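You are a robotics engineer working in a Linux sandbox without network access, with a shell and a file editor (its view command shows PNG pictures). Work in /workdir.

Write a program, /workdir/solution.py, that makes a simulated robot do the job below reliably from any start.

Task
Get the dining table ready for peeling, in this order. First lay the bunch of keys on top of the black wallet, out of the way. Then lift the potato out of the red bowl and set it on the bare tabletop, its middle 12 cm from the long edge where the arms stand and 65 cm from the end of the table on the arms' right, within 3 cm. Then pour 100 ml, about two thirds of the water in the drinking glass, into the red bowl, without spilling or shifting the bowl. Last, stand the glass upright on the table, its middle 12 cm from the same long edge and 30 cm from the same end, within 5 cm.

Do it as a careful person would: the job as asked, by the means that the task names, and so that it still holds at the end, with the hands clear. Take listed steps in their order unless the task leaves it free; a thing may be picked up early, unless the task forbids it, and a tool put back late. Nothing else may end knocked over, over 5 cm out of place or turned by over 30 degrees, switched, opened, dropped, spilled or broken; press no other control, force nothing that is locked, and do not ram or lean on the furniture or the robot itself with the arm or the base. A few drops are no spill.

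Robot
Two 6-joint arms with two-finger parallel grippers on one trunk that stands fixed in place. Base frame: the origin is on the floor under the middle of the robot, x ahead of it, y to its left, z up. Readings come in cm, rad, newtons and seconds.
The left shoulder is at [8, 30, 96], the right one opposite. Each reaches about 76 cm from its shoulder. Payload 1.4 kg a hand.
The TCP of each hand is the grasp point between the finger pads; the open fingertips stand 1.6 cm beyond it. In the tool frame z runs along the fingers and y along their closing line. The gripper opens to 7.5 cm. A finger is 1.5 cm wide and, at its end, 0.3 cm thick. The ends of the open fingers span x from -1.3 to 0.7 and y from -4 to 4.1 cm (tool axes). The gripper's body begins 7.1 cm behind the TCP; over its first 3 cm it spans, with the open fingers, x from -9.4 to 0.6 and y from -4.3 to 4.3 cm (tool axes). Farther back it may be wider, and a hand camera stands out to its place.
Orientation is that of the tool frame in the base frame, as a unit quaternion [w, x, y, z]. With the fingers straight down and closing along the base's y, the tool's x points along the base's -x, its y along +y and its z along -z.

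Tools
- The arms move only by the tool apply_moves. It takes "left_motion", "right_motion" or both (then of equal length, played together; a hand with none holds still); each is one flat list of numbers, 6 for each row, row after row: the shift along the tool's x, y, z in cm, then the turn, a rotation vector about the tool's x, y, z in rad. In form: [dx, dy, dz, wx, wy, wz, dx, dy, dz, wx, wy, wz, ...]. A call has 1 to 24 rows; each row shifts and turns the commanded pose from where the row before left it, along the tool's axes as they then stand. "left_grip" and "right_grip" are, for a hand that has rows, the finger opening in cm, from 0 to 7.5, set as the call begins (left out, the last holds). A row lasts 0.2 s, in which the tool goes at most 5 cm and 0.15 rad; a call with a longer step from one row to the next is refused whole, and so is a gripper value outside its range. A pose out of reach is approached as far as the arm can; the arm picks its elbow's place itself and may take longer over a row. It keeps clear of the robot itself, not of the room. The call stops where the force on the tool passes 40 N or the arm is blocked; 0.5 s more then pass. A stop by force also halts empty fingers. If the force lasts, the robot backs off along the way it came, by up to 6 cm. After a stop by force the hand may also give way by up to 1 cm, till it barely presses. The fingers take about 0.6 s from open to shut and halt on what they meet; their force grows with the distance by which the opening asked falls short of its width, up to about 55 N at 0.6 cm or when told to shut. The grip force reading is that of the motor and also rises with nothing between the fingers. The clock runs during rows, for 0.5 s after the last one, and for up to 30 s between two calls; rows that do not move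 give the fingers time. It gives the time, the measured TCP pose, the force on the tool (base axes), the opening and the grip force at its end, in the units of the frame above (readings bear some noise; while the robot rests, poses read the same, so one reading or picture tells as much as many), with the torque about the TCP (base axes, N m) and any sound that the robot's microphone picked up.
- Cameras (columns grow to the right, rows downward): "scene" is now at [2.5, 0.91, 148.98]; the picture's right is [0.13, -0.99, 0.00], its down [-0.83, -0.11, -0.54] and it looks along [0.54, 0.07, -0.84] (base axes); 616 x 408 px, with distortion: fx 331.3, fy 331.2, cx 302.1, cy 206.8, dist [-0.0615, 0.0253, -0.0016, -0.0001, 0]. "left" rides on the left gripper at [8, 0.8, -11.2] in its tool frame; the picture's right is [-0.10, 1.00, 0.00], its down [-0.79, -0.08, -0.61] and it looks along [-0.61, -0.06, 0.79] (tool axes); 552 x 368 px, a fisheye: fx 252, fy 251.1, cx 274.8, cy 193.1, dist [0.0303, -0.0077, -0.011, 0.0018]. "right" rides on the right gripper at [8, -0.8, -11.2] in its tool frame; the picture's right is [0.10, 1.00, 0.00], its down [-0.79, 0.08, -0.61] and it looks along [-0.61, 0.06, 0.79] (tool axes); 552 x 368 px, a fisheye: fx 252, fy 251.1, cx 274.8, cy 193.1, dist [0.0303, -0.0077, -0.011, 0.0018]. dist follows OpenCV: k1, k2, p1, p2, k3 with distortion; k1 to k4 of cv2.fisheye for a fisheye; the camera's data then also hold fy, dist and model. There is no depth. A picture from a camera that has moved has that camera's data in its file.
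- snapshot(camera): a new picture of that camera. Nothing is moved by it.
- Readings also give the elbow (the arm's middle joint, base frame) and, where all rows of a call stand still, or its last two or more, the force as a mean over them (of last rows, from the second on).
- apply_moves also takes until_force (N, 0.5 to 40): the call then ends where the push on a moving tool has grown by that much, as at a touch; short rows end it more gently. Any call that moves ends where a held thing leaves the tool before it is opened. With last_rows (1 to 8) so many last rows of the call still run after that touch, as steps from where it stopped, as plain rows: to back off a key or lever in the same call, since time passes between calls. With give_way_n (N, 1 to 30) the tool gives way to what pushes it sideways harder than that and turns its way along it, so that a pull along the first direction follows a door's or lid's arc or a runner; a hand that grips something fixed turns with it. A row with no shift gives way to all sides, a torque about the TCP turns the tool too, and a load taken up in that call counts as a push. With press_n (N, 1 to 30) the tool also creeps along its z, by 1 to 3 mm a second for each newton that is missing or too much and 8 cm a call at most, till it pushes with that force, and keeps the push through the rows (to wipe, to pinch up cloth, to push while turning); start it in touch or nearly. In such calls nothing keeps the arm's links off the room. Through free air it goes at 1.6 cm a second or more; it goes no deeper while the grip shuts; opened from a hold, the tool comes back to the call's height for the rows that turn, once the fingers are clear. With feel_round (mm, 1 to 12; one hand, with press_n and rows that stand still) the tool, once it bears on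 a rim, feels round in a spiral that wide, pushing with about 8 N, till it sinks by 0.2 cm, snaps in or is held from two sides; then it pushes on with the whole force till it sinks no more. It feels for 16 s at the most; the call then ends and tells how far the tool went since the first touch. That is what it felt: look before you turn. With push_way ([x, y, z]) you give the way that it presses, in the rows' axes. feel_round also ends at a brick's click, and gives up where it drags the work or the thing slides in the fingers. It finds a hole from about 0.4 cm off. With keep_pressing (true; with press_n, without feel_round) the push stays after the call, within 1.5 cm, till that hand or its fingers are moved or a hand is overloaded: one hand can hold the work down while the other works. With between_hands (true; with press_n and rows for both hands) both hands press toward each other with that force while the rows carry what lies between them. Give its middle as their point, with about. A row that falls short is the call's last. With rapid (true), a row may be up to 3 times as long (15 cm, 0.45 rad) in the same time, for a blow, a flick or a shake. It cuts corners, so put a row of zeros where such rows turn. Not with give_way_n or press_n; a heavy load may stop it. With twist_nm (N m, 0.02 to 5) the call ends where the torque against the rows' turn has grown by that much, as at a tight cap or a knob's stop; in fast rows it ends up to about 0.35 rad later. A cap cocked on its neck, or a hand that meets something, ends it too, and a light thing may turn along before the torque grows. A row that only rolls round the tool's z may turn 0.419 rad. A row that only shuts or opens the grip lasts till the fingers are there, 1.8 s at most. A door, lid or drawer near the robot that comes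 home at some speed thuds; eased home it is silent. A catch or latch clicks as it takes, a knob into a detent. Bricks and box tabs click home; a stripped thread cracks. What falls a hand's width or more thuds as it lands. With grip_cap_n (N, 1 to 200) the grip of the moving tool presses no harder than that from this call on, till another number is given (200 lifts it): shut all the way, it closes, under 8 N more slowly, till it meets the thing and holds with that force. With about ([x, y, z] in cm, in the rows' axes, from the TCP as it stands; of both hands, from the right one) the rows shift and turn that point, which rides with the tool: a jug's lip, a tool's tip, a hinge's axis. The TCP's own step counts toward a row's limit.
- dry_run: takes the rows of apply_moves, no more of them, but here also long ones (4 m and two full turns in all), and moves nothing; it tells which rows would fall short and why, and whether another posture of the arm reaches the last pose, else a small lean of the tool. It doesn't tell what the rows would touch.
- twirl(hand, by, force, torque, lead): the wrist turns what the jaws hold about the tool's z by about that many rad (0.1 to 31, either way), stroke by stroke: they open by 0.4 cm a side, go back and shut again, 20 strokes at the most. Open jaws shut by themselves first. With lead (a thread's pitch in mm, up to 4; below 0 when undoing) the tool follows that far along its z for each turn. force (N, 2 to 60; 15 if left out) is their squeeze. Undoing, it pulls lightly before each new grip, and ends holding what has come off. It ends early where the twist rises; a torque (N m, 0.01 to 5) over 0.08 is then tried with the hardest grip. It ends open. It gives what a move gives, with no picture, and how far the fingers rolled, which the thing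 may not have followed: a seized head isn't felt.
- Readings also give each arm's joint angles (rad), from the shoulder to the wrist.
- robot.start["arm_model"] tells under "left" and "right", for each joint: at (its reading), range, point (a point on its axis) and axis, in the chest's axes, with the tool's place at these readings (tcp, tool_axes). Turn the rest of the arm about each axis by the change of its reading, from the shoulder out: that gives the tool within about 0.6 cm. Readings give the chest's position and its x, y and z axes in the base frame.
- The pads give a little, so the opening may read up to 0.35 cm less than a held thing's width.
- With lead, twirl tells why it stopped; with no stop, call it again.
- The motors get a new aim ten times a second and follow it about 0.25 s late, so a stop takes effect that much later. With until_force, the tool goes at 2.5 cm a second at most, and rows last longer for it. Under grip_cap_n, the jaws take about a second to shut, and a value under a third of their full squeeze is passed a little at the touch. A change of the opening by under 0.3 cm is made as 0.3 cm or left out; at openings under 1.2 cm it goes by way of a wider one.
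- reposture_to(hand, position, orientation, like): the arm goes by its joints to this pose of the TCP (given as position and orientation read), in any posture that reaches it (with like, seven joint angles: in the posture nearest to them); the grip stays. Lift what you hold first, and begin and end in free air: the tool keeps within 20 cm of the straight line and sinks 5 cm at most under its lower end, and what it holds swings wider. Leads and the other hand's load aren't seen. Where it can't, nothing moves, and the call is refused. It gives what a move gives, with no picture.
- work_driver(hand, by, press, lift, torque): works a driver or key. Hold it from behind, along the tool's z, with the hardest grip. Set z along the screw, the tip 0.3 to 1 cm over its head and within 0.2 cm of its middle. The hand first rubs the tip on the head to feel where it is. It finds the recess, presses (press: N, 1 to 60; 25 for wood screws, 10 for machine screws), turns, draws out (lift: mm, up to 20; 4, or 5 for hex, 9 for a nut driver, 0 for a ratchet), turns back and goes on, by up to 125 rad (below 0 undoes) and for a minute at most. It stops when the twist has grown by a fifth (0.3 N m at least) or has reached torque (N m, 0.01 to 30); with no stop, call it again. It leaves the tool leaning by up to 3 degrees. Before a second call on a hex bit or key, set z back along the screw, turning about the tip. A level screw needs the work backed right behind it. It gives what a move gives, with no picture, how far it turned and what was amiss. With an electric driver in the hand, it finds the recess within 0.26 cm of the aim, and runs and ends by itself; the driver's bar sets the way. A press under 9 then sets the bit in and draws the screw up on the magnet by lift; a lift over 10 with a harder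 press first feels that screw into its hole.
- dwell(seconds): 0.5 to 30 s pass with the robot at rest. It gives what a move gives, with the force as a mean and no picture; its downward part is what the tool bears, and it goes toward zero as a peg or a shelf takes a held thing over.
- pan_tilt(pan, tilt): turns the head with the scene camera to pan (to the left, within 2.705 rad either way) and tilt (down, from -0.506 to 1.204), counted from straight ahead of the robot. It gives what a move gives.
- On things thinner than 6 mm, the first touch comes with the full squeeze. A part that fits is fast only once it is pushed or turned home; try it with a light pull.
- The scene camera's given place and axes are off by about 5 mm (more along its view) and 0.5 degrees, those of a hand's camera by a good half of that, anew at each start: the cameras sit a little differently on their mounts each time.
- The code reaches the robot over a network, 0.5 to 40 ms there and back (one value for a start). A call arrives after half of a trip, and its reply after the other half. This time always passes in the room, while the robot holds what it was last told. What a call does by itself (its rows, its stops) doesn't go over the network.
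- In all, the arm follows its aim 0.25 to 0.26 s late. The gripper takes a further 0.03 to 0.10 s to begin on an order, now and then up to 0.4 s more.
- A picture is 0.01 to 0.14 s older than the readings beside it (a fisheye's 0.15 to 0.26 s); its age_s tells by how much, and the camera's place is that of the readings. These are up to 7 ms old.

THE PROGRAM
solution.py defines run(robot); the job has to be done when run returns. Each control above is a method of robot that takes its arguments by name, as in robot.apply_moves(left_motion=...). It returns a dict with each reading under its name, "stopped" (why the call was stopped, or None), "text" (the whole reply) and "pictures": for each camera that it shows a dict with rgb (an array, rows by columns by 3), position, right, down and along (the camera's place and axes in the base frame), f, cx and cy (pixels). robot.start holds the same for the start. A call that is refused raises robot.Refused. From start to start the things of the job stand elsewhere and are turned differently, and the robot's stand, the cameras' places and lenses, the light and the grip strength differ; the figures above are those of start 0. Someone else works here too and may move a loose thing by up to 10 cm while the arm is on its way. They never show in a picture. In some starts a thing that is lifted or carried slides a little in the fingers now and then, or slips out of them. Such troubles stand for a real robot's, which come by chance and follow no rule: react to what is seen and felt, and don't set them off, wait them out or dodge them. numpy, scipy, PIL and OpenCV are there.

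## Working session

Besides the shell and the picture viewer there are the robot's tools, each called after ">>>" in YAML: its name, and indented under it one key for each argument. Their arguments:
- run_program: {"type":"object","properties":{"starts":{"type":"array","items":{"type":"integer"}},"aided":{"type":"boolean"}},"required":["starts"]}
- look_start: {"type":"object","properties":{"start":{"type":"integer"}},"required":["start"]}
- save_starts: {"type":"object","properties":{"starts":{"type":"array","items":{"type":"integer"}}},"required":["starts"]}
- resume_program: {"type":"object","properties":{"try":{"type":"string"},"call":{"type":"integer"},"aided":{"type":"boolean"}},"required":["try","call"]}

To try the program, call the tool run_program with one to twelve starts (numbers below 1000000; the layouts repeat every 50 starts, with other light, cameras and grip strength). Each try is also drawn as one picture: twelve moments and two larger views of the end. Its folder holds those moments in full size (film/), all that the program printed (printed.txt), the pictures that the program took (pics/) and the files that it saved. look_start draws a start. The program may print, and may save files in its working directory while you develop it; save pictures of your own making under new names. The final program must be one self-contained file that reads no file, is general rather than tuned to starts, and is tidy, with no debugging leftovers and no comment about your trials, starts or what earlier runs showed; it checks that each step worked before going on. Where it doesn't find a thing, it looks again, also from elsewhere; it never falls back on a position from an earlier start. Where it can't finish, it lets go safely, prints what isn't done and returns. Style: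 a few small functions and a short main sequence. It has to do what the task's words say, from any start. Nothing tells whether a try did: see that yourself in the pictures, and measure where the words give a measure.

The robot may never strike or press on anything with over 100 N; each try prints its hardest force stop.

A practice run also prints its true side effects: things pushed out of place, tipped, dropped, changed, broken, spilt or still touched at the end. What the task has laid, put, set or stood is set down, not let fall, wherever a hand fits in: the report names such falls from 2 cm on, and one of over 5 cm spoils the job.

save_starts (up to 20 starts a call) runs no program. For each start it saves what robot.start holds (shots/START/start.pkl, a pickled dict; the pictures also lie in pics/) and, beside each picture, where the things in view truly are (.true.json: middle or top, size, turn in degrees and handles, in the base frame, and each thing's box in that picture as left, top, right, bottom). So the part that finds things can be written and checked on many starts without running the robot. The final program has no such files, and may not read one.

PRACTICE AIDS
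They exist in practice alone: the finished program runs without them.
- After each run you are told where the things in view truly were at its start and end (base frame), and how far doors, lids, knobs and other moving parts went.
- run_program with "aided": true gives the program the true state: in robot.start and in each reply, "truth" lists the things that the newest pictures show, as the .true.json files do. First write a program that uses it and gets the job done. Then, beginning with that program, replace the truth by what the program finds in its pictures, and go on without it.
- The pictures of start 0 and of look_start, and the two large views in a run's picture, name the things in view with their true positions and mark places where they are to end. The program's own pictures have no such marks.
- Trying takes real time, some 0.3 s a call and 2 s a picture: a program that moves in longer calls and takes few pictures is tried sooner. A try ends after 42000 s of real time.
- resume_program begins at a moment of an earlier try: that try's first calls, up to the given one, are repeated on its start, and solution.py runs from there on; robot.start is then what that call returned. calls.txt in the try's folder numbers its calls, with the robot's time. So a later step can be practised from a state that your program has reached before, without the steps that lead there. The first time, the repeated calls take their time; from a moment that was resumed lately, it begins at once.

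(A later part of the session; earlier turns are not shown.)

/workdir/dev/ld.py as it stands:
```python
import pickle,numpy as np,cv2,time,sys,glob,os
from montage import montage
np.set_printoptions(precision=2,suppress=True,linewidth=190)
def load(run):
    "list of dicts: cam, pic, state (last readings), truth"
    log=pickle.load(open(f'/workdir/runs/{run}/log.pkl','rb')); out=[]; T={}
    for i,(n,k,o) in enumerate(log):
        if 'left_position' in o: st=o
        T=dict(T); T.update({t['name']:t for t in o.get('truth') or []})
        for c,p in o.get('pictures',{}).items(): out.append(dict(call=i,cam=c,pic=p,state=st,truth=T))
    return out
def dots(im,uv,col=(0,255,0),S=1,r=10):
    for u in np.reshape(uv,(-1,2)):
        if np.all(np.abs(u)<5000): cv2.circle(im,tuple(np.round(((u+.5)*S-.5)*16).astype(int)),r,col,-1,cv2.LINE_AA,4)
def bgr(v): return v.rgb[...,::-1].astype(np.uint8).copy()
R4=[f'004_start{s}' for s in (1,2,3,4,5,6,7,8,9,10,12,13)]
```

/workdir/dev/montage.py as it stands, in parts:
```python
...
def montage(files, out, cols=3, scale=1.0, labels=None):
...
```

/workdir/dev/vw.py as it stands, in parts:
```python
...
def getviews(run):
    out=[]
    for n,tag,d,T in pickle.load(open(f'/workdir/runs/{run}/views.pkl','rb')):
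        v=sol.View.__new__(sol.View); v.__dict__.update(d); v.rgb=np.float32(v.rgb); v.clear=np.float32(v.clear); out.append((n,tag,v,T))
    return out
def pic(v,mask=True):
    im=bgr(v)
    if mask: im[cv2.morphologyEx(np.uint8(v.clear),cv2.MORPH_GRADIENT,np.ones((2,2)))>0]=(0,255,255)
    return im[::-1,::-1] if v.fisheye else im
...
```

```bash
cd /workdir/dev; cat p4_job.py
```

```text
# ---------------------------------------------------------------- the scene

HEAD_AIMS = ((0.0, 0.3), (0.35, 0.95), (-0.5, 0.95), (0.0, 0.85))
HAND_HULL = np.concatenate([np.linspace(a, b, 5) * [1, side, 1] for side in (1, -1) for a, b in (
    ((0.7, 4.1, 1.6), (0.7, 6.3, -6)), ((0.7, 6.3, -7), (0.7, 0, -7)), ((3, 3.5, -9), (10.2, 3.5, -12.3)),
    ((10.2, 0, -12.3), (4, 3.5, -24)))])


def hull_of(thing, margin=0.0):
    heights = np.array([[-margin], [thing.height + margin]])
    return circle(thing.radius + margin, np.arange(0, 6.3, 0.3), heights).reshape(-1, 3)


class Scene:
    """The two arms, the table, and where each thing on it was last seen."""

    def __init__(self, robot):
        self.robot, self.left, self.right = robot, Arm(robot, "left"), Arm(robot, "right")
        self.corner, self.head_lean, self.head_drop = None, np.eye(3), 0.0
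        self.poses, self.water_at_first, self.water = {}, None, None

    def head_view(self, pan, tilt):
        self.robot.pan_tilt(pan=pan, tilt=tilt)
        self.robot.dwell(seconds=0.5)
        view = View(self.robot.snapshot(camera="scene")["pictures"]["scene"])
        view.place, view.axes = view.place - self.head_drop * UP, view.axes @ self.head_lean
        return view

    def measure_table(self):
        """Find the table's corner, and with it the errors of the head camera's mount."""
        views = [self.head_view(*aim) for aim in HEAD_AIMS]
        lean = turn(np.median([turn_of(view.axes.T @ true_axes(view, 3)) for view in views], 0))
        for view in views:
            view.axes = view.axes @ lean
        corner, fit = find_table(views)
        if fit < 0.2:
            raise Failed("the table is not in sight")
        self.corner, self.head_lean, self.head_drop = corner[:2], lean, corner[2] - TOP

    def find(self, view, thing, near=None, within=100):
        """Look for a thing on the part of the table that the arms reach. Returns its pose, or None."""
        low, high = self.corner + 1, np.array([82, self.corner[1] + TABLE_LENGTH - 1])
        if near is not None:
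            low, high = np.maximum(low, near[:2] - within), np.minimum(high, near[:2] + within)
        pose, score = thing.find(view, low, high)
        return pose if score > thing.sure[view.fisheye] else None

    def survey(self):
        """Park the arms, and find all the things with the head camera."""
        self.left.park()
        self.right.park()
        if self.corner is None:
            self.measure_table()
        self.poses, things = {}, (BOWL, POTATO, WALLET, KEYS, GLASS)
        for aim in HEAD_AIMS[:0:-1]:
            view = self.head_view(*aim)
            for thing in things:
                if thing is KEYS and WALLET in self.poses:
                    self.note(KEYS, self.find(view, KEYS_ON_WALLET, self.poses[WALLET], 5))
                if thing is GLASS:
                    self.hide_things(view, (WALLET, BOWL))
                if thing not in self.poses:
                    self.note(thing, self.find(view, thing))
            if len(self.poses) == len(things):
                return
        raise Failed("not found: " + ", ".join(thing.name for thing in things if thing not in self.poses))

    def note(self, thing, pose):
        if pose is not None:
            self.poses[thing] = pose

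    def hide_things(self, view, things, margin=2):
        for thing in set(things) & set(self.poses):
            view.hide(self.place(thing) + hull_of(thing, 0.3), margin)

    def place(self, thing):
        return xyz(*self.poses[thing][:2], TOP)

    def apart(self, thing, point):
        return norm(self.poses[thing][:2] - point[:2])

    def goal(self, from_edge, from_end):
        return xyz(*(self.corner + [from_edge, from_end]), TOP)

    def wake(self, arm):
        """Before its first use, an arm looks at the room from two poses to learn its joint offsets."""
        out = np.sign(arm.pivots[0, 1])
        for x, y, heading, pitch in ((36, 26, 0, 0.7), (38, 20, -0.44, 0.87))[len(arm.sightings):]:
            arm.swing(arm.joints_for(xyz(x, out * y, TOP + 24), hand_axes(out * heading, pitch)))
            arm.calibrate(arm.look())

    def hand_view(self, arm):
        """A picture from the hand, with what it holds masked out; it also refines the joint offsets."""
        view = arm.look()
        if arm.load:
            view.hide(arm.load.hull(*arm.pose()), 3)
        room = copy.deepcopy(view)
        self.hide_things(room, self.poses, 6)
        arm.calibrate(room)
        return arm.placed(view)

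    def track(self, view, thing):
        """Find a thing again in a view from the hand. Returns how far it is from where it was."""
        pose = self.find(view, thing, self.poses[thing], 13)
        if pose is None:
            raise Failed(f"the hand's camera does not find the {thing.name}")
        moved, self.poses[thing] = self.apart(thing, pose), pose
        return moved

    def gap(self, arm, position, axes, ignored=()):
        """How near a pose brings the hand, or its load, to the things."""
        points, gaps = position + HAND_HULL @ axes.T, [np.inf]
        if arm.load:
            points = np.r_[points, arm.load.hull(position, axes)]
        for thing in set(self.poses) - set(ignored):
            offsets = points - self.place(thing)
            gaps.append(np.maximum(norm(offsets[:, :2]) - thing.radius, offsets[:, 2] - thing.height).min())
        return min(gaps)

    def choose(self, arm, options, ignored=()):
        """Of some (cost, position, axes), the cheapest pose that the arm reaches with room round the hand."""
        ranked = sorted(options, key=lambda o: o[0] + 3 * max(0, 2 - self.gap(arm, *o[1:], ignored)) ** 2)
        for _, position, axes in ranked:
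            if all(arm.reaches(position + circle(0.8, arm.bearing(position), up), axes) for up in (-2, 4)):
                return position, axes
        raise Failed(f"the {arm.side} arm does not reach far enough")

    def close_in(self, arm, thing, plan, back, up, pitch=None):
        """Hover behind a planned pose and look, till the thing is seen where it was. Returns the pose and view."""
        for _ in range(5):
            position, axes = plan()
            heading = heading_of(axes)
            arm.fly(position - circle(back, heading, -up), hand_axes(heading, pitch) if pitch else axes)
            view = self.hand_view(arm)
            if self.track(view, thing) < 2:
                return *plan(), view
        raise Failed(f"the {thing.name} will not hold still")


# ---------------------------------------------------------------- holding and setting down

def heading_of(axes):
    return np.arctan2(-axes[0, 1], axes[1, 1])


def off_line(angle):
    """The angle between two lines, within a quarter turn."""
    return (angle + np.pi / 2) % np.pi - np.pi / 2


class Load:
    """What a hand holds: its foot and its axes in tool axes, and a bare spot where it could be left."""

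    def __init__(self, thing, foot, axes, refuge):
        self.thing, self.foot, self.axes, self.refuge = thing, foot, axes, refuge

    def hull(self, position, axes):
        return position + (self.foot + hull_of(self.thing, 0.3) @ self.axes.T) @ axes.T

    def hand_pose(self, foot, axes):
        """The hand's pose that gives the load this pose."""
        return foot - axes @ self.axes.T @ self.foot, axes @ self.axes.T


def reach_round(arm, thing, start, position, axes):
    """Line up at a start, and move the open fingers from there round a thing."""
    arm.settle(start, axes)
    if arm.move(position, axes, speed=5) or norm(arm.pose()[0] - position) > 1.2:
        raise Failed(f"the fingers do not get round the {thing.name}")


def take(scene, arm, thing, foot, forces, refuge):
    """Shut the fingers on a thing, with one force after the other."""
    for force in forces:
        arm.grip(0, 5, grip_cap_n=force)
    position, axes = arm.pose()
    arm.load = Load(thing, axes.T @ (foot - position) * [1, 0, 1], axes.T @ turn(heading_of(axes) * UP), refuge)
    del scene.poses[thing]
    check_hold(arm)


def holds(arm):
    return arm.load and arm.read("width") > 0.1 + 0.3 * arm.load.thing.height and arm.read("gripper_force") > 2


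def check_hold(arm):
    if not holds(arm):
        raise Failed(f"the hand does not hold the {arm.load.thing.name}")


def lift(arm, height):
    """Raise the load till its foot is that high over the table."""
    position, axes = arm.pose()
    position[2] = TOP + height - (axes @ arm.load.foot)[2]
    arm.settle(arm.within_reach(position, axes), axes, within=0.7, speed=5)
    check_hold(arm)


def carry(arm, position, axes):
    stopped = arm.move(arm.within_reach(position, axes), axes, speed=8, spin=0.25)
    check_hold(arm)
    if stopped:
        raise Failed(f"carrying the {arm.load.thing.name} is stopped: {stopped}")


def ferry(scene, arm, position, axes):
    """Carry the load over to above a pose, as low as the things on the way allow."""
    here, now = arm.pose()
    way = [(here + share * (position - here), turn(share * turn_of(axes @ now.T)) @ now)
           for share in np.linspace(0, 1, 12)]
    for height in np.arange(2.5, 13, 0.5):
        z = TOP + height - (axes @ arm.load.foot)[2]
        if z > position[2] + 2 and min(scene.gap(arm, xyz(*p[:2], z), a) for p, a in way) > 1.3:
            break
    if abs(z - here[2]) > 0.7:
        lift(arm, height)
    carry(arm, xyz(*position[:2], z), axes)


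def landing(scene, arm, goal, slack, ignored=()):
    """The hand's pose that stands its load at a goal, or up to slack beside it."""
    leans = [0] if arm.load.thing is GLASS else [0, 0.05, 0.1]
    options = [(aside ** 2 + 15 * lean + 2 * (x * x + y * y), *arm.load.hand_pose(
        goal + slack * xyz(x, y, 0), turn((arm.bearing(goal) + aside) * UP) @ turn([0, -lean, 0])))
        for aside, lean, x, y in grid(np.arange(-0.75, 0.8, 0.15), leans, *[np.linspace(-1, 1, 5)] * 2)
        if np.hypot(x, y) <= 1]
    return scene.choose(arm, options, ignored)


def set_down(scene, arm, position, axes):
    """Lower the load onto a pose below it till it stands, ease off, open, and draw the hand back."""
    pressed = arm.touch_down(position, axes, 0.7)
    arm.move(arm.pose()[0] + max(0, pressed - 0.4) * UP, speed=3)
    scene.poses[arm.load.thing] = np.r_[position + axes @ arm.load.foot, 0]
    release(arm)


def put(scene, arm, goal, slack):
    """Carry the load to a goal on the table, and set it down there or up to slack beside it."""
    ferry(scene, arm, *landing(scene, arm, goal, slack))
    if arm.load.thing is GLASS:
        check_glass(scene, arm)
    set_down(scene, arm, *landing(scene, arm, goal, slack))


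def release(arm):
    """Open the fingers, and draw them away: up from a flat thing, back from a tall one."""
    here, axes = arm.pose()
    thing, arm.load = arm.load and arm.load.thing, None
    arm.grip(min(OPEN, arm.read("width") + 2.5))
    arm.move(here + (circle(-9, heading_of(axes), 2) if thing is GLASS else 3 * UP - 4 * axes[:, 2]), speed=5)
    arm.grip(OPEN, 2)


def let_go(scene, arm):
    """After trouble: leave what the hand still holds on a bare spot, and get the hand clear."""
    try:
        if holds(arm):
            put(scene, arm, arm.load.refuge, 3)
    except Failed as trouble:
        print("While setting down:", trouble)
    if arm.load or arm.pose()[0][2] < TOP + GLASS.height:
        release(arm)


# ---------------------------------------------------------------- the keys

KEY_GRIPS = np.radians([20, 68, 112])        # angles from the fingers to the bunch at which it sits firm


def keys_grasp(scene, arm):
    keys, yaw = scene.place(KEYS), scene.poses[KEYS][3]
    options = []
    for aside, pitch in np.radians(grid(np.arange(-60, 61, 4), [42, 38])):
        axes = hand_axes(arm.bearing(keys) + aside, pitch)
        skew = abs(off_line(yaw - heading_of(axes) - KEY_GRIPS)).min()
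        options.append((min(30 * skew ** 2, 4) + 0.7 * aside ** 2 - 8 * pitch,
                        keys - circle(1, yaw, 0) - axes @ FINGER_TIP, axes))
    return scene.choose(arm, options, [KEYS])


def lay_keys(scene):
    arm = scene.left
    scene.wake(arm)
    position, axes, _ = scene.close_in(arm, KEYS, lambda: keys_grasp(scene, arm), 5, 11)
    arm.move(position + 4 * UP, axes)
    arm.touch_down(position, axes, 0.9)
    take(scene, arm, KEYS, scene.place(KEYS), (8, 25), scene.place(KEYS))
    for _ in range(3):
        position, axes = landing(scene, arm, scene.place(WALLET) + WALLET.height * UP, 2, [WALLET])
        ferry(scene, arm, position, axes)
        if scene.track(scene.hand_view(arm), WALLET) < 2:
            return set_down(scene, arm, position, axes)
    raise Failed("the wallet will not hold still")


def keys_are_laid(scene):
    return scene.apart(KEYS, scene.place(WALLET)) < 3.3


# ---------------------------------------------------------------- the potato

POTATO_GOAL = (12, 65)
POTATO_GRIP = 2.8                            # height of the grasp over the potato's underside
BOWL_FLOOR = 0.5


def potato_in_bowl(scene):
    return scene.apart(POTATO, scene.place(BOWL)) < BOWL.radius


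def potato_grasp(scene, arm, potato, yaw, ignored):
    along = arm.bearing(potato) + off_line(yaw - arm.bearing(potato))
    options = [(20 * aside ** 2 - 8 * pitch, potato + POTATO_GRIP * UP, hand_axes(along + aside, pitch))
               for aside, pitch in np.radians(grid(np.arange(-20, 21, 5), [44, 41, 38]))]
    return scene.choose(arm, options, ignored)


def move_potato(scene):
    """The head camera shows how the potato lies in the bowl, the hand's camera just where the bowl is."""
    arm, goal = scene.right, scene.goal(*POTATO_GOAL)
    guide, floor = (BOWL, BOWL_FLOOR) if potato_in_bowl(scene) else (POTATO, 0)
    seen, yaw = scene.place(guide), scene.poses[POTATO][3]
    offset = scene.place(POTATO) - seen + circle(-1.5 * floor, np.arctan2(seen[1], seen[0]), floor)

    def plan():
        if scene.apart(guide, seen) > 3:
            raise Failed(f"the {guide.name} has been moved")
        return potato_grasp(scene, arm, scene.place(guide) + offset, yaw, [POTATO, guide])

    scene.wake(arm)
    position, axes, _ = scene.close_in(arm, guide, plan, 8, 11)
    reach_round(arm, POTATO, position - 5 * axes[:, 2], position, axes)
    take(scene, arm, POTATO, position - POTATO_GRIP * UP, [25], goal)
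    put(scene, arm, goal, 1.4)


def potato_is_set(scene):
    return not potato_in_bowl(scene) and scene.apart(POTATO, scene.goal(*POTATO_GOAL)) < 2.2


# ---------------------------------------------------------------- the glass

POUR, POUR_SHORT = 100.0, 10.0               # ml to pour, and the shortfall that calls for more
GLASS_GOAL = (12, 30)
GLASS_GRIP = 6.2                             # height of the grasp over the glass's foot


def glass_grasp(scene, arm):
    glass = scene.place(GLASS)
    options = [(2 * aside ** 2 - 10 * pitch, glass + GLASS_GRIP * UP, hand_axes(arm.bearing(glass) + aside, pitch))
               for aside, pitch in grid(np.arange(-0.9, 1, 0.1), [0.47, 0.42, 0.37])]
    return scene.choose(arm, options, [GLASS])


def gauge_water(scene, arm):
    """Look down on the standing glass, and note how much water it holds."""
    for back, up in ((12, 11), (10, 9), (14, 14)):
        view = scene.close_in(arm, GLASS, lambda: glass_grasp(scene, arm), back, up, pitch=0.78)[2]
        level, clearness = water_level(view, scene.poses[GLASS])
        if clearness > 0.35:
            scene.water = water_held(level)
            scene.water_at_first = scene.water_at_first or scene.water
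            return
    raise Failed("the water's surface does not show")


def pick_glass(scene, arm):
    position, axes, _ = scene.close_in(arm, GLASS, lambda: glass_grasp(scene, arm), 9, 3)
    reach_round(arm, GLASS, position - circle(5.5, heading_of(axes), 0), position, axes)
    take(scene, arm, GLASS, scene.place(GLASS), [35], scene.place(GLASS))
    lift(arm, 2.5)
    check_glass(scene, arm)


def check_glass(scene, arm):
    """See how the glass now sits in the fingers. Returns the view."""
    view, (position, axes), load = scene.hand_view(arm), arm.pose(), arm.load
    whole = copy.copy(view)
    whole.unmask()
    foot, leaning, fit = held_glass(whole, position + axes @ load.foot, axes @ load.axes)
    if fit > 0.25:
        load.foot, load.axes = axes.T @ (foot - position), axes.T @ leaning
    return view


def pouring_pose(load, bowl, heading, tilt):
    """The hand's pose with the glass tilted to the left, and its lip over the bowl, short of the middle."""
    tilted = turn(heading * UP) @ turn([-tilt, 0, 0])
    height = BOWL.height + 2.5 + (GLASS.height - 1) * np.cos(tilt)
    lip = bowl + circle(-2 - 5 * np.cos(tilt) ** 4, heading + np.pi / 2, height)
    return load.hand_pose(lip - tilted @ [0, GLASS.radius, GLASS.height], tilted)


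def pour(scene, arm):
    first, last = tilt_to_keep(scene.water) - 0.12, tilt_to_keep(scene.water_at_first - POUR)
    heading = arm.bearing(scene.place(BOWL)) - 0.15

    def pose(tilt):
        return pouring_pose(arm.load, scene.place(BOWL), heading, tilt)

    def tip(start, end, spin):
        if arm.follow(lambda share: pose(start + share * (end - start)), spin=spin, speed=6):
            raise Failed("the pouring is disturbed")

    ferry(scene, arm, *arm.load.hand_pose(scene.place(BOWL) + turn(heading * UP) @ [-5, -13.5, 0], turn(heading * UP)))
    scene.track(check_glass(scene, arm), BOWL)
    lift(arm, BOWL.height + 1.5)
    carry(arm, *pose(0))
    tip(0, first, 0.25)
    arm.settle(*pose(first))
    scene.find(check_glass(scene, arm), BOWL, scene.place(BOWL), 13)
    tip(first, last - 0.03, 0.07)
    arm.settle(*pose(last), within=0.08, spin=0.05)
    scene.robot.dwell(seconds=3)
    check_glass(scene, arm)
    tip(last, 0, 0.3)


def pour_and_stand(scene):
    arm = scene.right
    scene.wake(arm)
    gauge_water(scene, arm)
    pick_glass(scene, arm)
    if not water_is_poured(scene):
        pour(scene, arm)
    put(scene, arm, scene.goal(*GLASS_GOAL), 3)
    gauge_water(scene, arm)


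def water_is_poured(scene):
    return scene.water is not None and scene.water_at_first - scene.water > POUR - POUR_SHORT


def glass_is_stood(scene):
    return scene.apart(GLASS, scene.goal(*GLASS_GOAL)) < 4.2


# ---------------------------------------------------------------- the job

STEPS = (("lay the keys on the wallet", lay_keys, keys_are_laid),
         ("set the potato on the table", move_potato, potato_is_set),
         ("pour the water into the bowl", pour_and_stand, water_is_poured),
         ("stand the glass in its place", pour_and_stand, glass_is_stood))


def run(robot):
    scene, left_to_do = Scene(robot), STEPS
    for _ in range(7):
        try:
            scene.survey()
            left_to_do = [step for step in STEPS if not step[2](scene)]
            if not left_to_do:
                print("The table is ready.")
                return
            left_to_do[0][1](scene)
        except Failed as trouble:
            print("Trying again:", trouble)
            let_go(scene, scene.left)
            let_go(scene, scene.right)
    print("Not done:", "; ".join(step[0] for step in left_to_do))
```

```bash
cd /workdir/dev; cat vw.py lg.py t5.py; cat ../runs/015_start1/printed.txt; ls ../runs/015_start1 ../runs/015_start1/film; python3 vw.py 015_start1:106:held 015_start1:115:held 015_start4:108:held 015_start1:96:held
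```

```text
from ld import *; import sol
def getviews(run):
    out=[]
    for n,tag,d,T in pickle.load(open(f'/workdir/runs/{run}/views.pkl','rb')):
        v=sol.View.__new__(sol.View); v.__dict__.update(d); v.rgb=np.float32(v.rgb); v.clear=np.float32(v.clear); out.append((n,tag,v,T))
    return out
def pic(v,mask=True):
    im=bgr(v)
    if mask: im[cv2.morphologyEx(np.uint8(v.clear),cv2.MORPH_GRADIENT,np.ones((2,2)))>0]=(0,255,255)
    return im[::-1,::-1] if v.fisheye else im
if __name__=='__main__':
    ims=[];lab=[]
    for a in sys.argv[1:]:
        run,*sel=a.split(':')
        for n,tag,v,T in getviews(run):
            if (str(n) in sel or tag in sel or not sel) and (v.fisheye or str(n) in sel): ims.append(pic(v)); lab.append(f'{run} {n} {tag}')
    montage(ims,'/tmp/m.png',3 if len(ims)>4 else 2,1.0,lab)
from ld import *
run,side,a,b=sys.argv[1],sys.argv[2],int(sys.argv[3]),int(sys.argv[4])
log=pickle.load(open(f'/workdir/runs/{run}/log.pkl','rb'))
for i,(n,k,o) in list(enumerate(log))[a:b]:
    T=[ (t['name'],t['centre'],t['yaw'],t['tilt']) for t in o.get('truth') or [] if len(sys.argv)>5 and sys.argv[5] in t['name']]
    if side+'_position' in o: print(i,n,len(k.get(side+'_motion',[]))//6,{x:y for x,y in k.items() if 'motion' not in x},'t',o['time'],o[side+'_position'],'F',o[side+'_contact_force'],'w',o[side+'_width'],o[side+'_gripper_force'],o['stopped'] or '',*T)
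    else: print(i,n,k,*T)
from vw import *; from sol import *
ims=[]
H=[(v,T) for r in ('014_start1','014_start4') for n,tag,v,T in getviews(r) if tag=='held']
def fit_held(view,foot,axes):
    def posed(f): return foot+f[:,:3]@axes.T, axes@turn(xyz(f[:,3],f[:,4],0))
    def scorer(sigma):
        match=GLASS.matcher(view,sigma)
        return lambda f: match(*posed(f))-np.square(f/[12,3,30,1,1]).sum(1)
    coarse,fine=scorer(3.5),scorer(1.5)
    f=best_of(coarse,grid(np.arange(-3,3,.5),[0],np.arange(-5,1.5,.25),[0],[0]))
    f=climb(coarse,f,[.5,.2,.3,.03,.06])[0]
    f,q=climb(fine,f,[.2,.1,.1,.015,.03])
    return f,q,*[a[0] for a in posed(f[None])]
for v,T in H:
    p,A=v.hand; c=np.array(T['glass']['centre'])
    for mode in (0,1):
        v.clear[:]=0; v.clear[3:-3,3:-3]=1
        if mode==0:
            for side in (1,-1): v.hide(p+((FINGER_BODY+[0,3-.15,0])*[1,side,1])@A.T,3)
        v.hide(p+grid([1.0, -9.4], [-6.3, -3, 0, 3, 6.3], [-5.4, -8, -11])@A.T,3)
        f,q,foot,ax=fit_held(v,p+A@v.load[0],A@v.load[1])
        print(mode,f[:3],np.degrees(f[3:]),'q %.2f'%q,'err',foot+5.5*ax[:,2]-c,'lean',np.degrees(ax[:2,2]),'true tilt',T['glass']['tilt'],'in hand %.1f'%np.degrees(ax[:,2]@A[:,1]))
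    im=bgr(v); e=(ax.T@(v.place-foot))[None]; dots(im,v.project(foot+GLASS_WALL(e)@ax.T)); dots(im,v.project(foot+water_floor(e)@ax.T),(0,0,255))
    ims.append(cv2.resize(im[0:310,175:375][::-1,::-1],None,fx=1.5,fy=1.5,interpolation=cv2.INTER_CUBIC))
montage(ims,'/tmp/m.png',4,1.0)
16 table [ 0.04 -0.2   0.53] 0.38
29   hand keys q 0.79 [-0.02 -0.39  0.47  4.77] at [65.48  7.01]
37 lifted keys left t 64.6 at [66.44  7.19 84.96] ypr [-16.96  40.05  -0.47] w 4.26 24.6
40   hand wallet q 0.55 [ 1.27  0.26 -0.83  0.45] at [52.57 37.76]
47 set down at [51.91 37.38 82.52]
62   hand bowl q 0.81 [-0.23  0.26  0.23 -6.04] at [ 60.77 -12.74]
67 lifted potato right t 112.1 at [ 60.69 -12.29  89.88] ypr [-2.5  43.58  0.6 ] w 5.46 21.8
75 set down at [58.36  4.99 82.23]
85   hand glass q 0.56 [ -0.13  -0.02   0.08 -30.85] at [ 52.97 -31.72]
85   level 7.34 q 0.69 ml 151.1
88   hand glass q 0.58 [ -0.37  -0.01   0.08 -20.98] at [ 52.73 -31.71]
93 lifted glass right t 156.7 at [ 52.47 -31.71  87.39] ypr [-2.33 28.2  -0.35] w 5.94 30.5
95   held slide [ 0.09 -0.06  0.08] [-0.32  0.33] q 0.48 tilt 1.6 2 err [-0.1   0.04  0.11]
98   held slide [-0.08 -0.04  0.02] [-0.46  0.45] q 0.48 tilt 0.5 1 err [-0.17  0.17  0.06]
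98   hand bowl q 0.73 [ 0.85  1.27 -0.8   5.51] at [ 61.85 -11.73]
99 lifted glass right t 162.5 at [ 57.62 -27.58  92.06] ypr [ 8.08 26.79  0.28] w 5.94 30.0
106   held slide [ 0.1  -0.05  0.06] [-0.1  -0.68] q 0.38 tilt 44.3 45 err [-0.21  0.04  0.26]
106   hand bowl q 0.49 [ 0.41  0.26  0.27 -6.43] at [ 61.41 -12.74]
115   held slide [0.35 0.07 0.02] [-0.48 -6.06] q 0.30 tilt 72.7 72 err [-0.41  0.03  0.16]
120   held slide [-0.18 -0.05 -0.09] [0.72 4.91] q 0.48 tilt 5.1 6 err [-0.03 -0.23  0.1 ]
127 set down at [ 57.95 -30.13  85.16]
130   hand glass q 0.59 [ -0.3   -0.2    0.1  -28.05] at [ 58.3 -30.4]
130   level 3.35 q 0.50 ml 53.9
The table is ready.
calls 134 cpu 23
../runs/015_start1:
calls.txt
film
film.png
log.pkl
pics
printed.txt
solution.py
views.pkl

../runs/015_start1/film:
00_0s.png
01_15s.png
02_22s.png
03_48s.png
04_70s.png
05_87s.png
06_101s.png
07_122s.png
08_138s.png
09_164s.png
10_198s.png
11_219s.png
```

```bash
cd /workdir/dev; cat ../runs/015_start4/printed.txt; nproc; free -g
```

```text
16 table [-0.09 -0.58  0.25] 0.40
29   hand keys q 0.76 [ 0.34 -0.32  0.41  7.61] at [49.34  6.38]
37 lifted keys left t 62.5 at [50.28  6.4  84.76] ypr [-12.7   39.31  -0.68] w 4.21 20.7
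40   hand wallet q 0.50 [ 0.57  0.21 -0.42 -0.88] at [56.57 26.91]
47 set down at [56.65 25.75 82.42]
63   hand bowl q 0.87 [-0.05  0.16  0.21  1.37] at [ 60.95 -17.84]
69 lifted potato right t 110.7 at [ 61.35 -17.81  89.91] ypr [-1.74 43.37  0.39] w 5.58 20.5
77 set down at [58.3  -0.36 82.1 ]
87   hand glass q 0.69 [  0.03  -0.28  -0.2  -31.32] at [ 53.83 -43.28]
87   level 7.32 q 0.79 ml 150.7
90   hand glass q 0.70 [  0.02  -0.01  -0.17 -24.53] at [ 53.82 -43.01]
96 lifted glass right t 153.6 at [ 53.89 -42.9   87.77] ypr [-14.79  26.94   0.26] w 6.41 34.3
98   held slide [-0.28 -0.08  0.39] [ 1.49 -5.94] q 0.46 tilt 5.7 1 err [-0.83  0.12  0.36]
101   held slide [ 0.06  0.21 -0.05] [ 2.28 -1.44] q 0.38 tilt 2.4 5 err [-0.88 -0.09  0.35]
101   hand bowl q 0.86 [ 0.41  0.16  0.06 -2.86] at [ 61.41 -17.84]
102 lifted glass right t 159.6 at [ 57.41 -32.58  91.9 ] ypr [ 1.17 32.2  -2.92] w 6.41 34.1
108   held slide [0.7  0.08 0.29] [  2.04 -11.6 ] q 0.35 tilt 43.4 49 err [-1.39  0.14  0.8 ]
108   hand bowl q 0.45 [6.93 0.36 0.09 0.6 ] at [ 67.93 -17.64]
calls 108 cpu 19
Traceback (most recent call last):
  File "solution.py", line 1143, in run
    try: _run(robot)
         ~~~~^^^^^^^
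  File "solution.py", line 1083, in run
    left_to_do[0][1](scene)
    ~~~~~~~~~~~~~~~~^^^^^^^
  File "solution.py", line 1053, in pour_and_stand
    pour(scene, arm)
    ~~~~^^^^^^^^^^^^
  File "solution.py", line 1040, in pour
    tip(first, last - 0.03, 0.07)
    ~~~^^^^^^^^^^^^^^^^^^^^^^^^^^
  File "solution.py", line 1030, in tip
    if arm.follow(lambda share: pose(start + share * (end - start)), spin=spin, speed=6):
       ~~~~~~~~~~^^^^^^^^^^^^^^^^^^^^^^^^^^^^^^^^^^^^^^^^^^^^^^^^^^^^^^^^^^^^^^^^^^^^^^^
  File "solution.py", line 526, in follow
    return self.travel(posture_at, **options)
           ~~~~~~~~~~~^^^^^^^^^^^^^^^^^^^^^^^
  File "solution.py", line 507, in travel
    stopped = self.play([posture_at(share) for share in shares], **options)
  File "solution.py", line 494, in play
    self.state = self.robot.apply_moves(**{f"{self.side}_motion": np.ravel(rows).tolist()}, **options)
                 ~~~~~~~~~~~~~~~~~~~~~~^^^^^^^^^^^^^^^^^^^^^^^^^^^^^^^^^^^^^^^^^^^^^^^^^^^^^^^^^^^^^^^
  File "solution.py", line 1100, in f
    o=getattr(s.r,n)(**k); s.log.append((n,k,o)); s.note(o)
Refused: row 1 steps farther than a row can; nothing moved
2
               total        used        free      shared  buff/cache   available
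Mem:               3           0           3           0           0           3
Swap:              0           0           0
```

View /tmp/m.png

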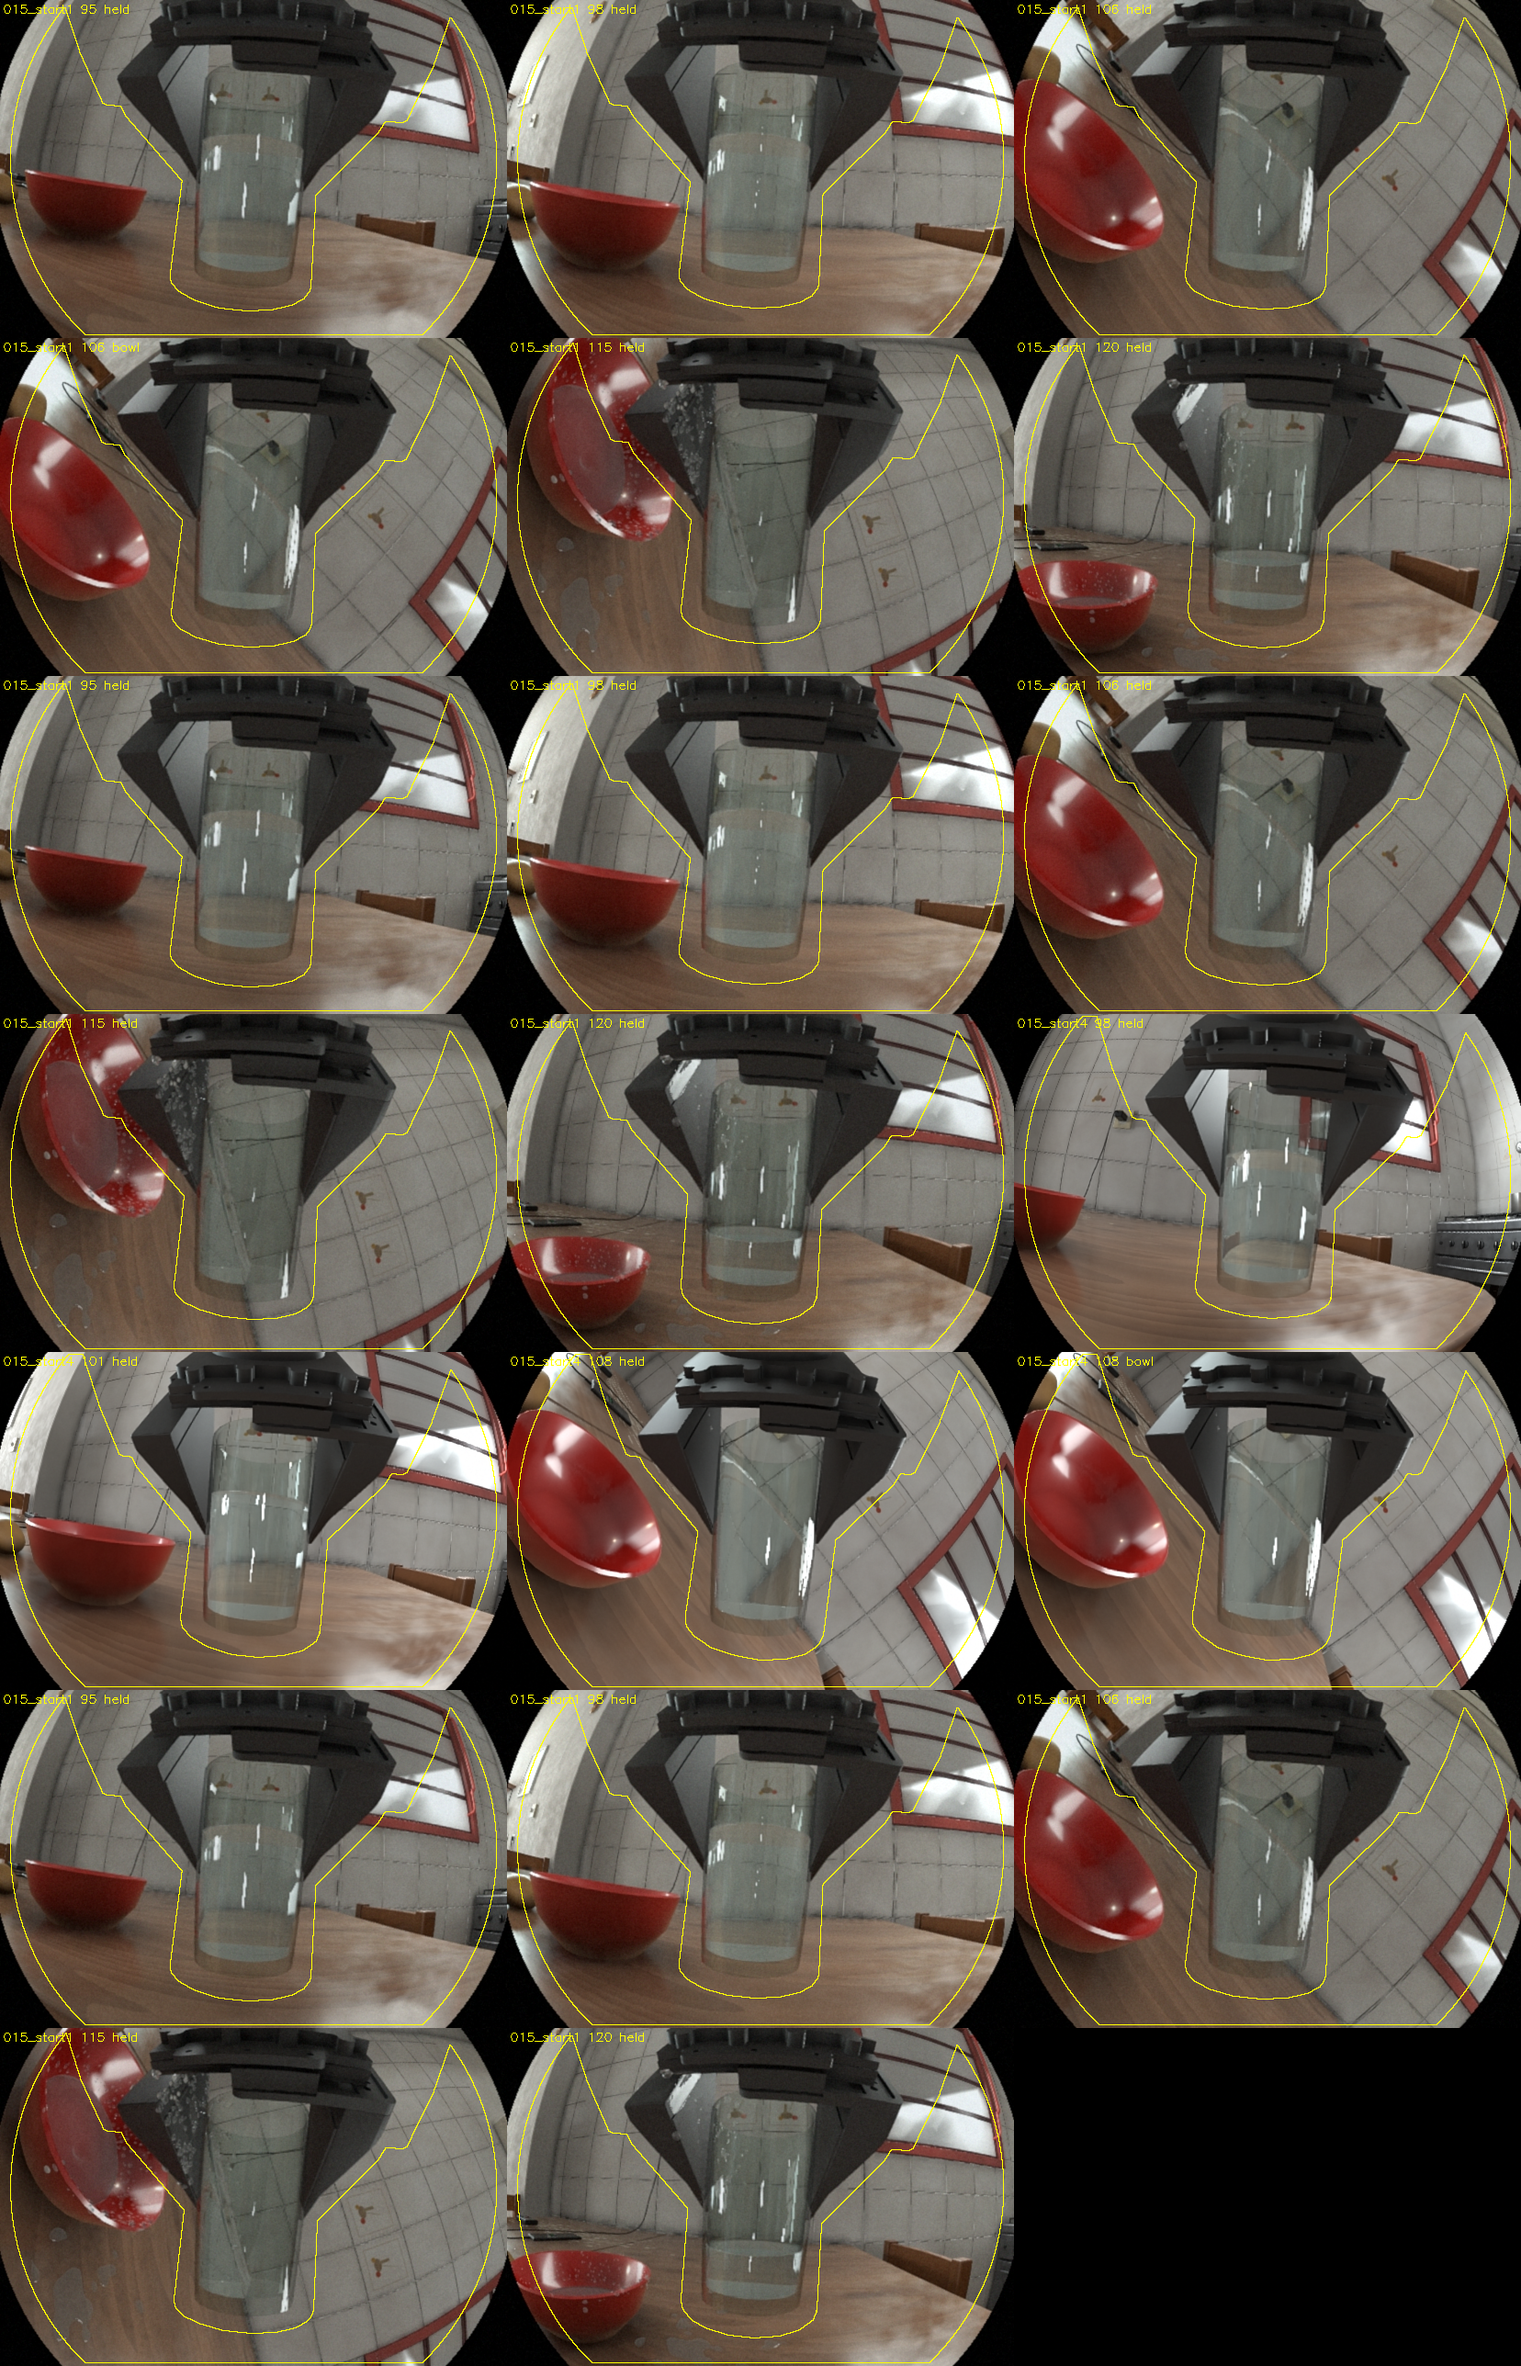

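```bash
cd /workdir/dev; cat > /tmp/z.py <<'E'
import sys; sys.path.insert(0,'/workdir/dev')
from vw import *
ims=[]
for n,tag,v,T in getviews('015_start1'):
    if n in (115,120,130) and tag in('held','glass') or n>131: ims.append(cv2.resize(pic(v,False),None,fx=1.5,fy=1.5,interpolation=cv2.INTER_CUBIC)[:552,:828] if v.fisheye else cv2.resize(pic(v,False)[150:334,200:476],None,fx=3,fy=3,interpolation=cv2.INTER_CUBIC))
montage(ims[:4],'/tmp/m.png',2,1.0)
E
python3 /tmp/z.py; python3 lg.py 015_start1 right 100 122
```

```text
100 apply_moves 5 {} t 164.0 [64.07, -22.29, 91.58] F [-6.1, -1.2, -3.7] w 5.94 29.8 
101 apply_moves 16 {} t 167.8 [64.41, -20.8, 92.34] F [0.3, -0.5, -1.0] w 5.94 30.2 
102 apply_moves 2 {} t 168.7 [63.96, -20.93, 91.89] F [4.4, 2.2, -4.7] w 5.94 29.9 
103 apply_moves 2 {} t 169.7 [63.91, -20.95, 91.85] F [0.0, -1.8, -5.7] w 5.94 30.3 
104 apply_moves 2 {} t 170.6 [63.95, -20.91, 92.28] F [2.9, 1.4, -4.9] w 5.94 30.0 
105 dwell 0 {'seconds': 0.5} t 171.6 [63.95, -20.91, 92.28] F [2.8, 1.9, -4.3] w 5.94 30.2 
106 snapshot {'camera': 'right'}
107 apply_moves 17 {} t 175.9 [64.01, -20.06, 92.06] F [-2.6, -2.6, -1.9] w 5.94 30.0 
108 apply_moves 17 {} t 179.9 [64.39, -19.37, 92.08] F [-5.1, -3.0, -0.5] w 5.93 29.7 
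109 apply_moves 4 {} t 181.2 [64.24, -19.31, 91.42] F [-1.8, -1.3, -0.5] w 5.93 29.7 
110 apply_moves 2 {} t 182.1 [64.11, -19.12, 91.1] F [3.8, 1.8, -3.1] w 5.93 29.8 
111 apply_moves 2 {} t 183.1 [63.85, -19.27, 90.76] F [3.1, 1.1, -3.4] w 5.93 29.8 
112 apply_moves 2 {} t 184.0 [63.88, -19.31, 90.92] F [1.4, 0.6, -5.8] w 5.93 29.9 
113 dwell 0 {'seconds': 3} t 187.5 [63.89, -19.29, 90.96] F [-0.1, 0.3, -4.3] w 5.93 29.9 
114 dwell 0 {'seconds': 0.5} t 188.5 [63.94, -19.29, 90.98] F [-0.5, 0.3, -4.1] w 5.93 29.8 
115 snapshot {'camera': 'right'}
116 apply_moves 13 {} t 192.1 [63.52, -21.38, 92.26] F [3.1, 2.2, -4.9] w 5.93 29.2 
117 apply_moves 13 {} t 195.2 [63.33, -21.99, 91.01] F [4.0, 0.4, -1.1] w 5.93 29.3 
118 apply_moves 6 {} t 197.0 [58.77, -29.89, 91.25] F [5.0, 0.4, -2.3] w 5.93 29.7 
119 dwell 0 {'seconds': 0.5} t 198.0 [58.76, -29.91, 91.23] F [4.6, -0.5, -3.0] w 5.93 28.8 
120 snapshot {'camera': 'right'}
121 apply_moves 6 {} t 200.1 [58.79, -29.9, 86.08] F [0.4, -0.9, 0.9] w 5.93 28.9 
```

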